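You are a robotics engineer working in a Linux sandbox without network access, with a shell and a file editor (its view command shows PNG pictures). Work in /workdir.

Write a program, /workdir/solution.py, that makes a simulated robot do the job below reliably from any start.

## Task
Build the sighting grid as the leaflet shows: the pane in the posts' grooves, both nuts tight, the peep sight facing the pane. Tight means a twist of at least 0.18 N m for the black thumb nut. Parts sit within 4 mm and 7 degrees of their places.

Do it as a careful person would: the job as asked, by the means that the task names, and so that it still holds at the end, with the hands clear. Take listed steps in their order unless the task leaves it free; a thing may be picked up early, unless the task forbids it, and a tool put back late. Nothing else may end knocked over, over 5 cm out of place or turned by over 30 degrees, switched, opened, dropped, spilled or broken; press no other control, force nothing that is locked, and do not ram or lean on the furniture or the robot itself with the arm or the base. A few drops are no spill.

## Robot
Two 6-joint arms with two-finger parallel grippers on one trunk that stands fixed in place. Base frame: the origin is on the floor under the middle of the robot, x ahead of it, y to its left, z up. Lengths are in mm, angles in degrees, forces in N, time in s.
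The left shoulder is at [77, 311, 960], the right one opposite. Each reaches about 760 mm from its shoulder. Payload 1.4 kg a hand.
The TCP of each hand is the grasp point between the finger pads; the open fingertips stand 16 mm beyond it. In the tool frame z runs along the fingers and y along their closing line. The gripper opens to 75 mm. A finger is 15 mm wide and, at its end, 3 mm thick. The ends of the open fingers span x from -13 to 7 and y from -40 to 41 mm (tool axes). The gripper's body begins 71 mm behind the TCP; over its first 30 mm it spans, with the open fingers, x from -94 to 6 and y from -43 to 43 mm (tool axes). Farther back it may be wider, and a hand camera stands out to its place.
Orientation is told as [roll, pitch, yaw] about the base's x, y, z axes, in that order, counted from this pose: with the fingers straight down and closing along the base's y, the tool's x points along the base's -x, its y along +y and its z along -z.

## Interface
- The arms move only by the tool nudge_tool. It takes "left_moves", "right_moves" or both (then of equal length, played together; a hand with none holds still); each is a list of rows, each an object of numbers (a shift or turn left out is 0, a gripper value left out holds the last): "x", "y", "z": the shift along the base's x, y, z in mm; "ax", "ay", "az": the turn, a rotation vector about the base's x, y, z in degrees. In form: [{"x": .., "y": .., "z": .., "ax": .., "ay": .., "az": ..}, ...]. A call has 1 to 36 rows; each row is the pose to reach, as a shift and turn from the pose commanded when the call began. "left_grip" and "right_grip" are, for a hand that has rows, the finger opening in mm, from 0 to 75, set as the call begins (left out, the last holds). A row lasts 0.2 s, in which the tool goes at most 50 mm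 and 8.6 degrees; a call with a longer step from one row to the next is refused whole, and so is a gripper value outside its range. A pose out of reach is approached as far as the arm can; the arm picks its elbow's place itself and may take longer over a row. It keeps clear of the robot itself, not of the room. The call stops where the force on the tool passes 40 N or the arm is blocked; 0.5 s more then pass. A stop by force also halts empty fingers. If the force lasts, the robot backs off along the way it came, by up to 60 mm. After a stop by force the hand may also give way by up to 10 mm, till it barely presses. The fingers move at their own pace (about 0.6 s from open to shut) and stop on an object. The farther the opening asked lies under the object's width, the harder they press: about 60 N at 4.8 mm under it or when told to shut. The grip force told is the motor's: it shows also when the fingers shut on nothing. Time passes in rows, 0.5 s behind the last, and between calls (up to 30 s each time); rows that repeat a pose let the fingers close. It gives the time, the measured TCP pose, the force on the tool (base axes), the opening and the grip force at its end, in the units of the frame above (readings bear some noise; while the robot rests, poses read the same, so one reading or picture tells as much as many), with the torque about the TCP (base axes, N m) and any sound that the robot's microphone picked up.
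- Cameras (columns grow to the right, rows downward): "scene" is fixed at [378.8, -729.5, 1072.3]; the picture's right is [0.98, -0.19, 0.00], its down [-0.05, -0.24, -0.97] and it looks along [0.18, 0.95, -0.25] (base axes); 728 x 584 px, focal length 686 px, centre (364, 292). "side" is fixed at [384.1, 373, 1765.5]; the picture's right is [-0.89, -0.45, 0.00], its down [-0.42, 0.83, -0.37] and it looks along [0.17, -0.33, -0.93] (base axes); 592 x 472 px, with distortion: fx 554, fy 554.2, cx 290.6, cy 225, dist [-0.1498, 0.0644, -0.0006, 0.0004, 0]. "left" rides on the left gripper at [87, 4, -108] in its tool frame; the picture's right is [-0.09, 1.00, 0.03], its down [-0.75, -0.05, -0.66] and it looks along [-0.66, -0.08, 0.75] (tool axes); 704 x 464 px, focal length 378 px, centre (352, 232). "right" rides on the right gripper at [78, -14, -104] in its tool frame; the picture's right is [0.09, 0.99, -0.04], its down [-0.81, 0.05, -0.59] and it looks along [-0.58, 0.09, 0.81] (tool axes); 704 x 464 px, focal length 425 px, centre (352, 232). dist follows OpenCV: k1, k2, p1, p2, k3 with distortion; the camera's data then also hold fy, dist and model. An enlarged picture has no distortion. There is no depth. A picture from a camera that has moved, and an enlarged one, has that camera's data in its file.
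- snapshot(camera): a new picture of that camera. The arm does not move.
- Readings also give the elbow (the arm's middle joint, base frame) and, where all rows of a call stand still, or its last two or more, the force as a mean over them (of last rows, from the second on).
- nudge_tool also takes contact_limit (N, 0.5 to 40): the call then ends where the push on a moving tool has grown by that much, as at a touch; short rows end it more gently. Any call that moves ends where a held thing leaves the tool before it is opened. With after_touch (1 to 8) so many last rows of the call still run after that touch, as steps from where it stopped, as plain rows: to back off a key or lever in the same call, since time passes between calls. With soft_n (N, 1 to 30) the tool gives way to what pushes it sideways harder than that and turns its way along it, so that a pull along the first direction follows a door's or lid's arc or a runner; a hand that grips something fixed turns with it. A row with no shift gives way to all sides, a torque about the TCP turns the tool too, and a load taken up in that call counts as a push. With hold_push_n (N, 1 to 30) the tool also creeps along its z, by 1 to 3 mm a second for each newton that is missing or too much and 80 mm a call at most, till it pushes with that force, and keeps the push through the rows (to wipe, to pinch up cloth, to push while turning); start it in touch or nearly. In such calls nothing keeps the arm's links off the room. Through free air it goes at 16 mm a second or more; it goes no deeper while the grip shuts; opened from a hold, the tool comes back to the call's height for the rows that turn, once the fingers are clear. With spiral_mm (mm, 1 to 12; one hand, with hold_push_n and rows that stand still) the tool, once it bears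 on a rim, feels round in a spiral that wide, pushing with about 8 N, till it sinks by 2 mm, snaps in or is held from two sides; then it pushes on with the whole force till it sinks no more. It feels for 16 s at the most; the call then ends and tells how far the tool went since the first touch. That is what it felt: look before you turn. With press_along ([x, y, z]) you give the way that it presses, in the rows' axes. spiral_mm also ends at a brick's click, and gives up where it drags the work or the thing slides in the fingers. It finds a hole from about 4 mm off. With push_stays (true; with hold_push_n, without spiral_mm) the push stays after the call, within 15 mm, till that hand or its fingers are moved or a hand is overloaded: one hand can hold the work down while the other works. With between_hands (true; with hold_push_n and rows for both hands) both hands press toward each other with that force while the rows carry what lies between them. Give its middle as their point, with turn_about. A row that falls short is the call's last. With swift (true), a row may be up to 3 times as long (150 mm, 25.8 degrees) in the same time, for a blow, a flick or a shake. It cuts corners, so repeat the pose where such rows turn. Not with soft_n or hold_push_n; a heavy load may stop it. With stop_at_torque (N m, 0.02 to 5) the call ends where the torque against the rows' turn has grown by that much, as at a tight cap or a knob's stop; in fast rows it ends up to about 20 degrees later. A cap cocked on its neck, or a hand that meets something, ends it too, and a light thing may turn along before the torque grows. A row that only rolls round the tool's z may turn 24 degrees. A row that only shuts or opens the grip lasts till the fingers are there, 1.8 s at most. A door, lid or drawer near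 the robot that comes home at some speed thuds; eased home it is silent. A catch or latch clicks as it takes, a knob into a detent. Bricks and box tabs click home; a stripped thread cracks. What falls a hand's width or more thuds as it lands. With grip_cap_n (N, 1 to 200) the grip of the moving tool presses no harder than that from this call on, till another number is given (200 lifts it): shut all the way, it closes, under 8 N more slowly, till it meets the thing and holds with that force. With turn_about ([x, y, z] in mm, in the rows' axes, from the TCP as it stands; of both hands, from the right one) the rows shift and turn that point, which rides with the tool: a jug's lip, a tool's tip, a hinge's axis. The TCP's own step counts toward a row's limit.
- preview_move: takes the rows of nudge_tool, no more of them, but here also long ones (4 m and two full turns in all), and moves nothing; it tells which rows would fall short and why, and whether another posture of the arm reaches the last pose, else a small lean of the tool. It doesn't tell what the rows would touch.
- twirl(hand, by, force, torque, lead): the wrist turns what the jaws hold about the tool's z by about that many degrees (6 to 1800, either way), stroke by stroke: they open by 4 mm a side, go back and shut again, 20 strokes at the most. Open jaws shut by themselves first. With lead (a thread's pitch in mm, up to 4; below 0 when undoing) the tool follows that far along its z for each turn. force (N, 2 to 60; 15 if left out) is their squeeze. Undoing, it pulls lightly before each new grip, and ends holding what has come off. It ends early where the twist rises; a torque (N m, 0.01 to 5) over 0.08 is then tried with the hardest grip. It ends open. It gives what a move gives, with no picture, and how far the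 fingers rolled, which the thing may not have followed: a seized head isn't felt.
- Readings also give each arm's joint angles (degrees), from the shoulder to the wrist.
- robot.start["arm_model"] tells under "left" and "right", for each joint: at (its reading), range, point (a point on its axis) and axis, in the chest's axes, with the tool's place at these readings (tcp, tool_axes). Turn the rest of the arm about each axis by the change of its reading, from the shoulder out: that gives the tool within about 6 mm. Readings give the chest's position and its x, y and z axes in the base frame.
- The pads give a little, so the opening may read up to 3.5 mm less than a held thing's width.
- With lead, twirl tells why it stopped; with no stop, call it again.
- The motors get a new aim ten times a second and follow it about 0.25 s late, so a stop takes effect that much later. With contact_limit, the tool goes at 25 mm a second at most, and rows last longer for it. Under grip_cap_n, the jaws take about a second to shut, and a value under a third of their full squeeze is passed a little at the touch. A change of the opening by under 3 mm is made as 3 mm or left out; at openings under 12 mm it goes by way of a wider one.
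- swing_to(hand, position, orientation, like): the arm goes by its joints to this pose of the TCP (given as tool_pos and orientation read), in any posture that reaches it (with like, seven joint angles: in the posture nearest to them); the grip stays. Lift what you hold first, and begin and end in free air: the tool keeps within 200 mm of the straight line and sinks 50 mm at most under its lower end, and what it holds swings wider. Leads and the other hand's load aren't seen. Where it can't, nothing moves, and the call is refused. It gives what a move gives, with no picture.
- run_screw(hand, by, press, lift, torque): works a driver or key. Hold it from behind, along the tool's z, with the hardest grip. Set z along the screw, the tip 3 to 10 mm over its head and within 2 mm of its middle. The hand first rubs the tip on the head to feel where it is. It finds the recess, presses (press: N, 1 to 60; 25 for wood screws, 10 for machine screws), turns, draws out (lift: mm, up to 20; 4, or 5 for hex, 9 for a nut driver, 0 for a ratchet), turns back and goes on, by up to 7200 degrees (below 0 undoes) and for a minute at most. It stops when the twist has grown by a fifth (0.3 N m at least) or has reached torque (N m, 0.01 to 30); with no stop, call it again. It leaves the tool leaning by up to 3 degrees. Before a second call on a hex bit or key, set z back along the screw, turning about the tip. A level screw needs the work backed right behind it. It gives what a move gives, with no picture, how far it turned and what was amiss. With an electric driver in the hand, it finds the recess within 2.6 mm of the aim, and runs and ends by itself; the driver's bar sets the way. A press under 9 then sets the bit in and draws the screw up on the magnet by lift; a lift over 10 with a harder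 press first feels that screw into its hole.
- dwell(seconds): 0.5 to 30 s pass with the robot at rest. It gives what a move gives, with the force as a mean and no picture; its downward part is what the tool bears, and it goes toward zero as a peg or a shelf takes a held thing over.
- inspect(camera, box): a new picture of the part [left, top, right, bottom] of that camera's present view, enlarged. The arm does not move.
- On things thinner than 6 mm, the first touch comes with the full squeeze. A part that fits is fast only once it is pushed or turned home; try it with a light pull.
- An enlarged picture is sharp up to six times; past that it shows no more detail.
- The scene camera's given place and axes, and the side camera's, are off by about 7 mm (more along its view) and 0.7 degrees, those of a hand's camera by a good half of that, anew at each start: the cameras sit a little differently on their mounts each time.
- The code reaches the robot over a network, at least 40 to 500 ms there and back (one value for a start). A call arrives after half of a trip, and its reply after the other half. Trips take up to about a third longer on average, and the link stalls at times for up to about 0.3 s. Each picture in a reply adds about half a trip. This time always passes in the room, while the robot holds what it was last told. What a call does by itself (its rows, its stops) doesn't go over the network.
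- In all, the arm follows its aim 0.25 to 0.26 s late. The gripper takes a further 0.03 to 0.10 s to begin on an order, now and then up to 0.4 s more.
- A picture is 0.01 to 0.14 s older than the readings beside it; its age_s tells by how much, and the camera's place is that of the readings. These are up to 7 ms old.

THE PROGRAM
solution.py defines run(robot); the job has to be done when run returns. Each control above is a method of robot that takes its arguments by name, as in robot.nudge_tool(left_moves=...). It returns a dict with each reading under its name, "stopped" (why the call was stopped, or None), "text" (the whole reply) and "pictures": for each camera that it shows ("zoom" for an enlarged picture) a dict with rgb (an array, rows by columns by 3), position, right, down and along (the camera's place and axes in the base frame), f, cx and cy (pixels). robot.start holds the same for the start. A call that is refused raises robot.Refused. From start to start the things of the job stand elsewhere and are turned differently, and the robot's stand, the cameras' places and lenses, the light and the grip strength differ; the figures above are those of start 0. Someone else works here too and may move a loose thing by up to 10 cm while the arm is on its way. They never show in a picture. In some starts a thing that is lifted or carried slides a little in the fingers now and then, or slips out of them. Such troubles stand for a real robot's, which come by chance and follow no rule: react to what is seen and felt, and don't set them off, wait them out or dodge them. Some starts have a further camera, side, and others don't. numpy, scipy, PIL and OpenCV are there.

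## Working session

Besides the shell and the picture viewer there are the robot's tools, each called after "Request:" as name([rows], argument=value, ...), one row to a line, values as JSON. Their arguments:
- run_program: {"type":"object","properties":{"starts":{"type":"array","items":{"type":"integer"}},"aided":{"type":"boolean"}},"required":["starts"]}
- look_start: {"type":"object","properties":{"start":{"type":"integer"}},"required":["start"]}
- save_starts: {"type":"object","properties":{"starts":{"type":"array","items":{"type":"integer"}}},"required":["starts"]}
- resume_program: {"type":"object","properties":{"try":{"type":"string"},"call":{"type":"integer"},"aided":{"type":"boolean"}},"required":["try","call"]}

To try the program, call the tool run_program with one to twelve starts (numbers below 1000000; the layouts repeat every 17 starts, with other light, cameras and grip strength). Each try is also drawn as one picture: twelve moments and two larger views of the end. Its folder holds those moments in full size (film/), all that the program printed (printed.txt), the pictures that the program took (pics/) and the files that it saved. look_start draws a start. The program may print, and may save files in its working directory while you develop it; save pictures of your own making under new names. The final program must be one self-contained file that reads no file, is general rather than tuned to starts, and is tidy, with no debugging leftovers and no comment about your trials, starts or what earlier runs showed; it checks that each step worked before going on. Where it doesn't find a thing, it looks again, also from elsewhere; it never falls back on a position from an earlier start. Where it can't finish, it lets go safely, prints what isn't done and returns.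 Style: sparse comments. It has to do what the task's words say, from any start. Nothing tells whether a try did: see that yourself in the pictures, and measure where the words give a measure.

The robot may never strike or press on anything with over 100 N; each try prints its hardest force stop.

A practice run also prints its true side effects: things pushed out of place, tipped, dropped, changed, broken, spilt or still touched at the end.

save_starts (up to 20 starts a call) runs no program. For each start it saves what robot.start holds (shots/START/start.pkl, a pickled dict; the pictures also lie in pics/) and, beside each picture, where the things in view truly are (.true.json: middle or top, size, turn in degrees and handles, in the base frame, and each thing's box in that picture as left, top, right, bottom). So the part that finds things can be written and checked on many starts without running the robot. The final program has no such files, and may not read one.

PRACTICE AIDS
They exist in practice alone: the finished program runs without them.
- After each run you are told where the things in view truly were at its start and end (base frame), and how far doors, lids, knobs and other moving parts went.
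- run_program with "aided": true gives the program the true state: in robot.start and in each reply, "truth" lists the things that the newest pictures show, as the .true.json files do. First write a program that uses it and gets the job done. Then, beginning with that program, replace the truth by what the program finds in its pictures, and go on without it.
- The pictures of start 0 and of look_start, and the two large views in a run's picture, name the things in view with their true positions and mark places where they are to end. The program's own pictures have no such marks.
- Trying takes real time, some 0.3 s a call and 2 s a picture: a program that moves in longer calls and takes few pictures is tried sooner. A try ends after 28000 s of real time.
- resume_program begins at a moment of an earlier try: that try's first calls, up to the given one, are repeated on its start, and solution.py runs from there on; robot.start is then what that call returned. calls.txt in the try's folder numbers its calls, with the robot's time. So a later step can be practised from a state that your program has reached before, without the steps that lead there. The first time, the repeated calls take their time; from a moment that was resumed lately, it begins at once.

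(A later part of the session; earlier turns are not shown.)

Request:
run_program(starts=[3000,3001,3002,3003,3004,3005,3006,3007,3008,3009])

```text
start 3000: the program ran to its end; ended at 1244 s after 686 calls; force stops 0; side effects: none; picture: runs/057_start3000/film.png
truly, at the start (base frame, mm): grid frame base middle [435.0, 157.0, 757.0], turned -69.0 degrees; grooved post middle [307.0, 272.0, 829.0], turned 39.0 degrees; grooved post middle [356.0, 310.0, 829.0], turned 140.0 degrees; grid pane middle [512.0, -34.0, 804.0], turned 14.0 degrees; top rail middle [342.0, -89.0, 754.0], turned -88.0 degrees; sight stem middle [556.0, 451.0, 773.0], turned 173.0 degrees; peep sight middle [582.0, 232.0, 768.0], turned 8.0 degrees; black thumb nut middle [408.0, -76.0, 754.0], turned 164.0 degrees; black thumb nut middle [323.0, 41.0, 754.0], turned 74.0 degrees; post holder middle [356.0, 310.0, 757.0], turned -52.0 degrees; pane holder middle [511.0, -32.0, 758.0], turned -76.0 degrees; brass column middle [519.0, -178.0, 823.0], turned -28.0 degrees; column holder middle [519.0, -178.0, 760.0], turned -28.0 degrees; prism arm middle [395.0, -283.0, 761.0], turned -68.0 degrees; thick thumb middle [305.0, 540.0, 774.0], turned -103.0 degrees; wooden palm middle [525.0, 541.0, 794.0], turned -87.0 degrees
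truly, at the end (base frame, mm): grid frame base middle [435.0, 157.0, 757.0], turned -69.0 degrees; grooved post middle [454.0, 244.0, 830.0], turned -72.0 degrees; grooved post middle [506.0, 105.0, 830.0], turned 108.0 degrees; grid pane middle [480.0, 175.0, 822.0], turned -69.0 degrees; top rail middle [480.0, 175.0, 886.0], turned -69.0 degrees; sight stem middle [387.0, 139.0, 779.0], turned 112.0 degrees; peep sight middle [387.0, 139.0, 816.0], turned -68.0 degrees; black thumb nut middle [454.0, 244.0, 901.0], turned 177.0 degrees; black thumb nut middle [506.0, 105.0, 901.0], turned 1.0 degrees; thick thumb middle [305.0, 540.0, 774.0], turned -103.0 degrees; post holder middle [356.0, 311.0, 757.0], turned -52.0 degrees; prism arm middle [395.0, -283.0, 761.0], turned -68.0 degrees; wooden palm middle [527.0, 544.0, 794.0], turned -80.0 degrees; wrist stand middle [442.0, 685.0, 777.0], turned -95.0 degrees; brass column middle [519.0, -178.0, 823.0], turned -28.0 degrees; lucida board middle [595.0, -389.0, 774.0], turned -63.0 degrees
Setback: the nut is not where it was.
The sighting grid is built and both nuts are tight.

start 3001: the program ran to its end; ended at 2933 s after 1276 calls; force stops 0; side effects: none; picture: runs/057_start3001/film.png
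truly, at the start (base frame, mm): grid frame base middle [476.0, -81.0, 758.0], turned -106.0 degrees; grooved post middle [432.0, 87.0, 829.0], turned -95.0 degrees; grooved post middle [492.0, 71.0, 829.0], turned 173.0 degrees; grid pane middle [540.0, -270.0, 805.0], turned 7.0 degrees; top rail middle [339.0, 108.0, 754.0], turned -102.0 degrees; sight stem middle [636.0, -76.0, 773.0], turned 64.0 degrees; peep sight middle [697.0, 195.0, 769.0], turned 11.0 degrees; black thumb nut middle [379.0, -325.0, 755.0], turned 143.0 degrees; black thumb nut middle [398.0, -233.0, 755.0], turned -34.0 degrees; post holder middle [492.0, 71.0, 757.0], turned -105.0 degrees; thick thumb middle [476.0, 329.0, 775.0], turned -71.0 degrees; pane holder middle [539.0, -268.0, 759.0], turned -83.0 degrees; prism arm middle [381.0, -400.0, 761.0], turned -138.0 degrees; wooden palm middle [592.0, 349.0, 794.0], turned -151.0 degrees; brass column middle [551.0, -390.0, 824.0], turned -62.0 degrees; column holder middle [551.0, -390.0, 761.0], turned -62.0 degrees
truly, at the end (base frame, mm): grid frame base middle [476.0, -81.0, 758.0], turned -106.0 degrees; grooved post middle [543.0, -24.0, 830.0], turned -107.0 degrees; grooved post middle [502.0, -166.0, 830.0], turned 75.0 degrees; grid pane middle [522.0, -95.0, 823.0], turned 73.0 degrees; top rail middle [364.0, 76.0, 759.0], turned -114.0 degrees; sight stem middle [636.0, -76.0, 773.0], turned 64.0 degrees; peep sight middle [697.0, 195.0, 769.0], turned 11.0 degrees; black thumb nut middle [379.0, -325.0, 755.0], turned 143.0 degrees; black thumb nut middle [398.0, -233.0, 755.0], turned -34.0 degrees; prism arm middle [381.0, -400.0, 761.0], turned -138.0 degrees; brass column middle [551.0, -390.0, 824.0],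 turned -62.0 degrees; thick thumb middle [476.0, 329.0, 775.0], turned -71.0 degrees; lucida board middle [438.0, -623.0, 775.0], turned -80.0 degrees; wrist stand middle [538.0, 475.0, 778.0], turned -69.0 degrees; column holder middle [551.0, -390.0, 761.0], turned -62.0 degrees; long finger joint middle [539.0, 593.0, 782.0], turned -99.0 degrees
Setback: the right arm was stopped in row 7 (right hand): the held thing left the tool; the commanded pose is now the measured one.
Setback: the part that goes on the posts is not found within reach.
Setback: the part that goes on the posts is not found within reach.
Setback: the part that goes on the posts is not found within reach.
Setback: the fingers missed the rail.
Setback: the part that goes on the posts is not found within reach.
Setback: the part that goes on the posts is not found within reach.
Setback: the part that goes on the posts is not found within reach.
Setback: the rail isn't seen where it was drawn to.
Setback: the rail is not where it was.
Setback: the part that goes on the posts is not found within reach.
Setback: the rail is not where it was.
Not done: putting the rail on the posts, and the steps after that.

start 3002: the program ran to its end; ended at 1764 s after 934 calls; force stops 0; side effects: none; picture: runs/057_start3002/film.png
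truly, at the start (base frame, mm): grid frame base middle [457.0, -3.0, 749.0], turned -95.0 degrees; grooved post middle [486.0, -189.0, 821.0], turned -65.0 degrees; grooved post middle [427.0, -207.0, 821.0], turned -80.0 degrees; grid pane middle [490.0, 176.0, 796.0], turned 169.0 degrees; top rail middle [326.0, -8.0, 746.0], turned -101.0 degrees; sight stem middle [390.0, 237.0, 765.0], turned 176.0 degrees; peep sight middle [574.0, 46.0, 760.0], turned 22.0 degrees; black thumb nut middle [267.0, -18.0, 746.0], turned 97.0 degrees; black thumb nut middle [314.0, -124.0, 746.0], turned -87.0 degrees; post holder middle [427.0, -207.0, 749.0], turned 107.0 degrees; brass column middle [430.0, -356.0, 815.0], turned -74.0 degrees; pane holder middle [490.0, 174.0, 750.0], turned 79.0 degrees; column holder middle [430.0, -356.0, 752.0], turned -74.0 degrees; prism arm middle [313.0, -395.0, 753.0], turned -102.0 degrees; wooden palm middle [476.0, 350.0, 786.0], turned -93.0 degrees; thick thumb middle [387.0, 438.0, 766.0], turned -131.0 degrees
truly, at the end (base frame, mm): grid frame base middle [448.0, 6.0, 749.0], turned -102.0 degrees; grooved post middle [510.0, 69.0, 822.0], turned -105.0 degrees; grooved post middle [480.0, -76.0, 822.0], turned 75.0 degrees; grid pane middle [495.0, -4.0, 814.0], turned 79.0 degrees; top rail middle [495.0, -5.0, 878.0], turned -101.0 degrees; sight stem middle [397.0, 17.0, 771.0], turned 168.0 degrees; peep sight middle [397.0, 17.0, 808.0], turned -103.0 degrees; black thumb nut middle [510.0, 69.0, 893.0], turned 122.0 degrees; black thumb nut middle [480.0, -76.0, 893.0], turned -171.0 degrees; prism arm middle [313.0, -395.0, 753.0], turned -102.0 degrees; brass column middle [430.0, -356.0, 815.0], turned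 -74.0 degrees; thick thumb middle [387.0, 438.0, 766.0], turned -131.0 degrees; column holder middle [430.0, -356.0, 752.0], turned -74.0 degrees; wooden palm middle [476.0, 350.0, 786.0], turned -93.0 degrees; wrist stand middle [423.0, 582.0, 769.0], turned -34.0 degrees; lucida board middle [460.0, -572.0, 766.0], turned -70.0 degrees
Setback: the right arm was stopped in row 8 (right hand): the held thing left the tool; the commanded pose is now the measured one.
Setback: the right arm was stopped in row 6 (right hand): the held thing left the tool; the commanded pose is now the measured one.
Setback: the part that goes in socket 2 is not found within reach.
The sighting grid is built and both nuts are tight.

start 3003: the program ran to its end; ended at 1751 s after 757 calls; force stops 0; side effects: none; picture: runs/057_start3003/film.png
truly, at the start (base frame, mm): grid frame base middle [547.0, -64.0, 750.0], turned -77.0 degrees; grooved post middle [528.0, 99.0, 821.0], turned -86.0 degrees; grooved post middle [588.0, 116.0, 821.0], turned 106.0 degrees; grid pane middle [660.0, -255.0, 797.0], turned -22.0 degrees; top rail middle [391.0, 196.0, 746.0], turned 105.0 degrees; sight stem middle [577.0, 217.0, 765.0], turned -81.0 degrees; peep sight middle [489.0, -232.0, 761.0], turned 134.0 degrees; black thumb nut middle [708.0, -45.0, 747.0], turned -119.0 degrees; black thumb nut middle [548.0, -286.0, 747.0], turned 45.0 degrees; thick thumb middle [494.0, 285.0, 767.0], turned -45.0 degrees; prism arm middle [451.0, -474.0, 753.0], turned -106.0 degrees; post holder middle [588.0, 116.0, 749.0], turned -74.0 degrees; wooden palm middle [543.0, 354.0, 786.0], turned -88.0 degrees; brass column middle [611.0, -345.0, 816.0], turned -110.0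 degrees; lucida board middle [594.0, -585.0, 767.0], turned -78.0 degrees
truly, at the end (base frame, mm): grid frame base middle [426.0, -47.0, 750.0], turned -111.0 degrees; grooved post middle [497.0, 5.0, 822.0], turned -113.0 degrees; grooved post middle [445.0, -134.0, 822.0], turned 66.0 degrees; grid pane middle [471.0, -64.0, 815.0], turned 70.0 degrees; top rail middle [471.0, -65.0, 878.0], turned 70.0 degrees; sight stem middle [377.0, -29.0, 771.0], turned -111.0 degrees; peep sight middle [377.0, -29.0, 809.0], turned -111.0 degrees; black thumb nut middle [445.0, -134.0, 894.0], turned -123.0 degrees; black thumb nut middle [497.0, 5.0, 894.0], turned 22.0 degrees; prism arm middle [451.0, -475.0, 753.0], turned -106.0 degrees; long finger joint middle [470.0, 597.0, 774.0], turned -79.0 degrees; thick thumb middle [494.0, 285.0, 767.0], turned -45.0 degrees; wooden palm middle [543.0, 354.0, 786.0], turned -88.0 degrees; peg board middle [491.0, 632.0, 748.0], turned -79.0 degrees; brass column middle [611.0, -345.0, 816.0], turned -110.0 degrees; wrist stand middle [582.0, 511.0, 770.0], turned -139.0 degrees
Setback: the base is not where it was.
Setback: the right arm was stopped in row 6 (right hand): the held thing left the tool; the commanded pose is now the measured one.
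The sighting grid is built and both nuts are tight.

start 3004: the program ran to its end; ended at 1088 s after 589 calls; force stops 0; side effects: none; picture: runs/057_start3004/film.png
truly, at the start (base frame, mm): grid frame base middle [403.0, -57.0, 755.0], turned -91.0 degrees; grooved post middle [343.0, -262.0, 827.0], turned -66.0 degrees; grooved post middle [404.0, -249.0, 827.0], turned -175.0 degrees; grid pane middle [363.0, 111.0, 802.0], turned -15.0 degrees; top rail middle [520.0, -83.0, 752.0], turned -95.0 degrees; sight stem middle [295.0, 41.0, 771.0], turned -37.0 degrees; peep sight middle [305.0, 244.0, 766.0], turned -150.0 degrees; black thumb nut middle [226.0, -166.0, 752.0], turned -51.0 degrees; black thumb nut middle [271.0, -81.0, 752.0], turned 158.0 degrees; pane holder middle [364.0, 113.0, 756.0], turned -105.0 degrees; post holder middle [404.0, -249.0, 755.0], turned -78.0 degrees; brass column middle [465.0, -357.0, 821.0], turned -36.0 degrees; thick thumb middle [348.0, 296.0, 772.0], turned -77.0 degrees; wooden palm middle [446.0, 261.0, 792.0], turned -79.0 degrees; column holder middle [465.0, -357.0, 758.0], turned -36.0 degrees; prism arm middle [268.0, -410.0, 759.0], turned -116.0 degrees
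truly, at the end (base frame, mm): grid frame base middle [403.0, -57.0, 755.0], turned -91.0 degrees; grooved post middle [452.0, 17.0, 828.0], turned -93.0 degrees; grooved post middle [450.0, -131.0, 828.0], turned 86.0 degrees; grid pane middle [451.0, -57.0, 820.0], turned -90.0 degrees; top rail middle [452.0, -57.0, 884.0], turned -91.0 degrees; sight stem middle [351.0, -56.0, 777.0], turned -91.0 degrees; peep sight middle [351.0, -56.0, 814.0], turned 90.0 degrees; black thumb nut middle [450.0, -131.0, 899.0], turned -125.0 degrees; black thumb nut middle [452.0, 17.0, 899.0], turned 166.0 degrees; prism arm middle [268.0, -410.0, 759.0], turned -116.0 degrees; wrist stand middle [359.0, 513.0, 775.0], turned -48.0 degrees; thick thumb middle [348.0, 296.0, 772.0], turned -77.0 degrees; brass column middle [465.0, -357.0, 821.0], turned -36.0 degrees; lucida board middle [374.0, -627.0, 772.0], turned -88.0 degrees; wooden palm middle [446.0, 261.0, 792.0], turned -79.0 degrees; column holder middle [465.0, -357.0, 758.0], turned -36.0 degrees
The sighting grid is built and both nuts are tight.

start 3005: the program ran to its end; ended at 1542 s after 745 calls; force stops 0; side effects: none; picture: runs/057_start3005/film.png
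truly, at the start (base frame, mm): grid frame base middle [480.0, 27.0, 761.0], turned -92.0 degrees; grooved post middle [375.0, 255.0, 832.0], turned -179.0 degrees; grooved post middle [437.0, 253.0, 832.0], turned -173.0 degrees; grid pane middle [560.0, -140.0, 808.0], turned 4.0 degrees; top rail middle [296.0, -158.0, 757.0], turned 86.0 degrees; sight stem middle [483.0, 192.0, 776.0], turned 160.0 degrees; peep sight middle [288.0, 121.0, 771.0], turned -64.0 degrees; black thumb nut middle [294.0, 207.0, 758.0], turned -142.0 degrees; black thumb nut middle [595.0, 30.0, 758.0], turned 95.0 degrees; thick thumb middle [351.0, 429.0, 778.0], turned -148.0 degrees; wrist stand middle [485.0, 558.0, 781.0], turned -46.0 degrees; brass column middle [467.0, -284.0, 827.0], turned -135.0 degrees; prism arm middle [362.0, -313.0, 764.0], turned -26.0 degrees; column holder middle [467.0, -284.0, 764.0], turned -135.0 degrees; pane holder middle [560.0, -138.0, 762.0], turned -86.0 degrees; long finger joint middle [425.0, 756.0, 785.0], turned -96.0 degrees
truly, at the end (base frame, mm): grid frame base middle [481.0, 27.0, 761.0], turned -92.0 degrees; grooved post middle [531.0, 100.0, 833.0], turned -95.0 degrees; grooved post middle [526.0, -49.0, 833.0], turned 87.0 degrees; grid pane middle [529.0, 25.0, 826.0], turned 89.0 degrees; top rail middle [528.0, 25.0, 889.0], turned 88.0 degrees; sight stem middle [429.0, 29.0, 782.0], turned 178.0 degrees; peep sight middle [429.0, 29.0, 819.0], turned -93.0 degrees; black thumb nut middle [526.0, -49.0, 905.0], turned 148.0 degrees; black thumb nut middle [531.0, 100.0, 905.0], turned 114.0 degrees; thick thumb middle [351.0, 429.0, 778.0], turned -148.0 degrees; prism arm middle [362.0, -313.0, 764.0], turned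 -26.0 degrees; brass column middle [467.0, -284.0, 827.0], turned -135.0 degrees; lucida board middle [462.0, -528.0, 778.0], turned -90.0 degrees; column holder middle [467.0, -284.0, 764.0], turned -135.0 degrees; wrist stand middle [485.0, 558.0, 781.0], turned -46.0 degrees; post holder middle [435.0, 252.0, 760.0], turned -91.0 degrees
The sighting grid is built and both nuts are tight.

start 3006: the program ran to its end; ended at 1286 s after 668 calls; force stops 0; side effects: none; picture: runs/057_start3006/film.png
truly, at the start (base frame, mm): grid frame base middle [455.0, -41.0, 753.0], turned -84.0 degrees; grooved post middle [350.0, 101.0, 824.0], turned 101.0 degrees; grooved post middle [412.0, 104.0, 824.0], turned 82.0 degrees; grid pane middle [446.0, -245.0, 800.0], turned 9.0 degrees; top rail middle [296.0, -78.0, 749.0], turned -81.0 degrees; sight stem middle [461.0, 185.0, 768.0], turned -16.0 degrees; peep sight middle [465.0, 231.0, 763.0], turned 114.0 degrees; black thumb nut middle [282.0, 99.0, 750.0], turned 172.0 degrees; black thumb nut middle [276.0, -204.0, 750.0], turned -13.0 degrees; pane holder middle [445.0, -244.0, 754.0], turned -81.0 degrees; wrist stand middle [377.0, 534.0, 773.0], turned -125.0 degrees; wooden palm middle [437.0, 343.0, 789.0], turned -95.0 degrees; brass column middle [432.0, -375.0, 819.0], turned -115.0 degrees; thick thumb middle [355.0, 274.0, 770.0], turned -110.0 degrees; long finger joint middle [408.0, 646.0, 777.0], turned -98.0 degrees; post holder middle [412.0, 104.0, 752.0], turned -87.0 degrees
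truly, at the end (base frame, mm): grid frame base middle [455.0, -42.0, 753.0], turned -84.0 degrees; grooved post middle [496.0, 37.0, 825.0], turned -86.0 degrees; grooved post middle [510.0, -111.0, 825.0], turned 92.0 degrees; grid pane middle [503.0, -37.0, 818.0], turned 96.0 degrees; top rail middle [503.0, -37.0, 881.0], turned -84.0 degrees; sight stem middle [403.0, -46.0, 774.0], turned -84.0 degrees; peep sight middle [403.0, -46.0, 811.0], turned 96.0 degrees; black thumb nut middle [496.0, 37.0, 897.0], turned 102.0 degrees; black thumb nut middle [510.0, -111.0, 897.0], turned -128.0 degrees; brass column middle [432.0, -375.0, 819.0], turned -115.0 degrees; prism arm middle [312.0, -448.0, 756.0], turned -48.0 degrees; wrist stand middle [377.0, 534.0, 773.0], turned -125.0 degrees; column holder middle [432.0, -375.0, 756.0], turned -115.0 degrees; wooden palm middle [437.0, 343.0, 789.0], turned -95.0 degrees; thick thumb middle [355.0, 274.0, 770.0], turned -110.0 degrees; lucida board middle [426.0, -615.0, 770.0], turned -61.0 degrees
The sighting grid is built and both nuts are tight.

start 3007: the program ran to its end; ended at 1262 s after 653 calls; force stops 0; side effects: none; picture: runs/057_start3007/film.png
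truly, at the start (base frame, mm): grid frame base middle [489.0, 113.0, 745.0], turned -73.0 degrees; grooved post middle [369.0, 319.0, 817.0], turned 27.0 degrees; grooved post middle [429.0, 336.0, 817.0], turned 3.0 degrees; grid pane middle [505.0, -49.0, 792.0], turned 24.0 degrees; top rail middle [308.0, 109.0, 742.0], turned 103.0 degrees; sight stem middle [581.0, 333.0, 743.0], turned 39.0 degrees; peep sight middle [275.0, 354.0, 756.0], turned -15.0 degrees; black thumb nut middle [366.0, -94.0, 742.0], turned 72.0 degrees; black thumb nut middle [293.0, -24.0, 742.0], turned -114.0 degrees; thick thumb middle [333.0, 470.0, 762.0], turned -46.0 degrees; post holder middle [429.0, 336.0, 745.0], turned -75.0 degrees; wooden palm middle [493.0, 483.0, 782.0], turned -139.0 degrees; pane holder middle [505.0, -47.0, 746.0], turned -66.0 degrees; prism arm middle [396.0, -217.0, 749.0], turned -51.0 degrees; brass column middle [545.0, -177.0, 811.0], turned -76.0 degrees; column holder middle [545.0, -177.0, 748.0], turned -76.0 degrees
truly, at the end (base frame, mm): grid frame base middle [490.0, 113.0, 745.0], turned -73.0 degrees; grooved post middle [514.0, 198.0, 818.0], turned -75.0 degrees; grooved post middle [557.0, 56.0, 818.0], turned 104.0 degrees; grid pane middle [535.0, 128.0, 810.0], turned -73.0 degrees; top rail middle [536.0, 128.0, 874.0], turned 107.0 degrees; sight stem middle [440.0, 98.0, 767.0], turned 16.0 degrees; peep sight middle [440.0, 98.0, 804.0], turned -75.0 degrees; black thumb nut middle [557.0, 56.0, 889.0], turned 95.0 degrees; black thumb nut middle [514.0, 198.0, 889.0], turned -93.0 degrees; thick thumb middle [333.0, 470.0, 762.0], turned -46.0 degrees; wooden palm middle [493.0, 483.0, 782.0], turned -139.0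 degrees; post holder middle [428.0, 335.0, 745.0], turned -75.0 degrees; lucida board middle [522.0, -423.0, 762.0], turned -58.0 degrees; prism arm middle [396.0, -217.0, 749.0], turned -51.0 degrees; wrist stand middle [444.0, 725.0, 765.0], turned -64.0 degrees; brass column middle [545.0, -177.0, 811.0], turned -76.0 degrees
The sighting grid is built and both nuts are tight.

start 3008: the program ran to its end; ended at 1140 s after 579 calls; force stops 0; side effects: none; picture: runs/057_start3008/film.png
truly, at the start (base frame, mm): grid frame base middle [426.0, -97.0, 743.0], turned 72.0 degrees; grooved post middle [388.0, -239.0, 814.0], turned 73.0 degrees; grooved post middle [447.0, -257.0, 814.0], turned -95.0 degrees; grid pane middle [456.0, 98.0, 790.0], turned 31.0 degrees; top rail middle [395.0, -359.0, 739.0], turned 7.0 degrees; sight stem middle [237.0, 42.0, 758.0], turned -136.0 degrees; peep sight middle [309.0, 7.0, 753.0], turned -6.0 degrees; black thumb nut middle [265.0, -231.0, 740.0], turned 173.0 degrees; black thumb nut middle [251.0, -322.0, 740.0], turned -163.0 degrees; pane holder middle [455.0, 99.0, 744.0], turned -59.0 degrees; brass column middle [506.0, -461.0, 809.0], turned -136.0 degrees; prism arm middle [272.0, -514.0, 746.0], turned -135.0 degrees; post holder middle [447.0, -257.0, 742.0], turned -107.0 degrees; column holder middle [506.0, -461.0, 746.0], turned -136.0 degrees; thick thumb middle [425.0, 240.0, 760.0], turned -148.0 degrees; lucida board middle [419.0, -657.0, 760.0], turned -87.0 degrees
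truly, at the end (base frame, mm): grid frame base middle [426.0, -97.0, 743.0], turned 72.0 degrees; grooved post middle [358.0, -153.0, 815.0], turned 69.0 degrees; grooved post middle [403.0, -12.0, 815.0], turned -111.0 degrees; grid pane middle [381.0, -82.0, 808.0], turned 72.0 degrees; top rail middle [380.0, -81.0, 871.0], turned 72.0 degrees; sight stem middle [475.0, -113.0, 764.0], turned 162.0 degrees; peep sight middle [475.0, -114.0, 801.0], turned -108.0 degrees; black thumb nut middle [403.0, -12.0, 887.0], turned -136.0 degrees; black thumb nut middle [358.0, -153.0, 887.0], turned -23.0 degrees; prism arm middle [272.0, -514.0, 746.0], turned -135.0 degrees; brass column middle [506.0, -461.0, 809.0], turned -136.0 degrees; wrist stand middle [429.0, 421.0, 763.0], turned -111.0 degrees; long finger joint middle [417.0, 583.0, 767.0], turned -117.0 degrees; wooden palm middle [475.0, 314.0, 779.0], turned -144.0 degrees; column holder middle [506.0, -461.0, 746.0], turned -136.0 degrees; long fingertip middle [515.0, 532.0, 768.0], turned -117.0 degrees
The sighting grid is built and both nuts are tight.

start 3009: the program ran to its end; ended at 1276 s after 682 calls; force stops 0; side effects: none; picture: runs/057_start3009/film.png
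truly, at the start (base frame, mm): grid frame base middle [539.0, 59.0, 744.0], turned -96.0 degrees; grooved post middle [606.0, -118.0, 816.0], turned -169.0 degrees; grooved post middle [544.0, -116.0, 816.0], turned -94.0 degrees; grid pane middle [571.0, 233.0, 791.0], turned 169.0 degrees; top rail middle [371.0, 13.0, 741.0], turned -90.0 degrees; sight stem middle [490.0, 365.0, 760.0], turned -43.0 degrees; peep sight middle [364.0, 237.0, 755.0], turned 82.0 degrees; black thumb nut middle [419.0, -115.0, 741.0], turned -179.0 degrees; black thumb nut middle [338.0, -178.0, 741.0], turned 132.0 degrees; lucida board middle [514.0, -506.0, 761.0], turned -62.0 degrees; prism arm middle [376.0, -285.0, 748.0], turned -49.0 degrees; brass column middle [591.0, -319.0, 810.0], turned -47.0 degrees; pane holder middle [571.0, 231.0, 745.0], turned 79.0 degrees; column holder middle [591.0, -319.0, 747.0], turned -47.0 degrees; thick thumb middle [415.0, 448.0, 761.0], turned -78.0 degrees; post holder middle [544.0, -116.0, 744.0], turned 89.0 degrees
truly, at the end (base frame, mm): grid frame base middle [482.0, 91.0, 744.0], turned -84.0 degrees; grooved post middle [538.0, 22.0, 817.0], turned 94.0 degrees; grooved post middle [521.0, 171.0, 817.0], turned -86.0 degrees; grid pane middle [529.0, 97.0, 809.0], turned 97.0 degrees; top rail middle [530.0, 97.0, 873.0], turned -83.0 degrees; sight stem middle [430.0, 86.0, 766.0], turned -84.0 degrees; peep sight middle [430.0, 86.0, 803.0], turned 98.0 degrees; black thumb nut middle [538.0, 22.0, 888.0], turned -178.0 degrees; black thumb nut middle [521.0, 171.0, 888.0], turned 164.0 degrees; thick thumb middle [415.0, 448.0, 761.0], turned -78.0 degrees; prism arm middle [376.0, -285.0, 748.0], turned -49.0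 degrees; wooden palm middle [540.0, 460.0, 781.0], turned -147.0 degrees; lucida board middle [514.0, -506.0, 761.0], turned -62.0 degrees; wrist stand middle [521.0, 572.0, 764.0], turned -48.0 degrees; brass column middle [591.0, -319.0, 810.0], turned -47.0 degrees; column holder middle [591.0, -319.0, 747.0], turned -47.0 degrees
The sighting grid is built and both nuts are tight.
```

```bash
cd /workdir
ls runs/057_start3001/pics | tail -22 | tr '\n' ' '; cat mont.py
```

```text
978_left.json 978_left.png 980_left.json 980_left.png 982_right.json 982_right.png 984_right.json 984_right.png 986_right.json 986_right.png 988_right.json 988_right.png 990_right.json 990_right.png 992_right.json 992_right.png 995_scene.json 995_scene.png 996_side.json 996_side.png 998_left.json 998_left.png import sys,glob
from PIL import Image,ImageDraw
d,cols,w=sys.argv[1],int(sys.argv[2]),int(sys.argv[3])
fs=[sorted(glob.glob(f'runs/{d}/pics/{int(n):03d}_*.png'))[0] for n in sys.argv[4:]]
h=int(w*0.7)
M=Image.new('RGB',(cols*w,-(-len(fs)//cols)*h))
for i,f in enumerate(fs):
    im=Image.open(f).convert('RGB').resize((w,h)); ImageDraw.Draw(im).text((3,3),f.split('/')[-1],fill=(255,255,0))
    M.paste(im,(i%cols*w,i//cols*h))
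M.save('tmp/a.png')
```

View /workdir/runs/057_start3001/film.png

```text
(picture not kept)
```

```bash
cd /workdir && for f in runs/0[3-5]*/trace.txt; do d=$(dirname $f); case $d in *05[3-6]_*) continue;; esac; awk -v d=$d '/=====/{last=$3" "$4} /SETBACK.*left the tool/{print d, last}' $f; done | sed 's/runs\///' | tr '\n' ';'; echo; ls -d runs/0[3-5]*/trace.txt | wc -l; grep -c "left the tool" runs/04[19]*/printed.txt runs/05[07]*/printed.txt | grep -v ":0"
```

```text
033_start6 screw left;043_start1015 rail on;043_start1018 peep sight;043_start1022 rail on;052_start170051 rail on;052_start170051 peep sight;
120
runs/049_start2007/printed.txt:1
runs/057_start3001/printed.txt:1
runs/057_start3002/printed.txt:2
runs/057_start3003/printed.txt:1
```

View /workdir/runs/057_start3003/film.png

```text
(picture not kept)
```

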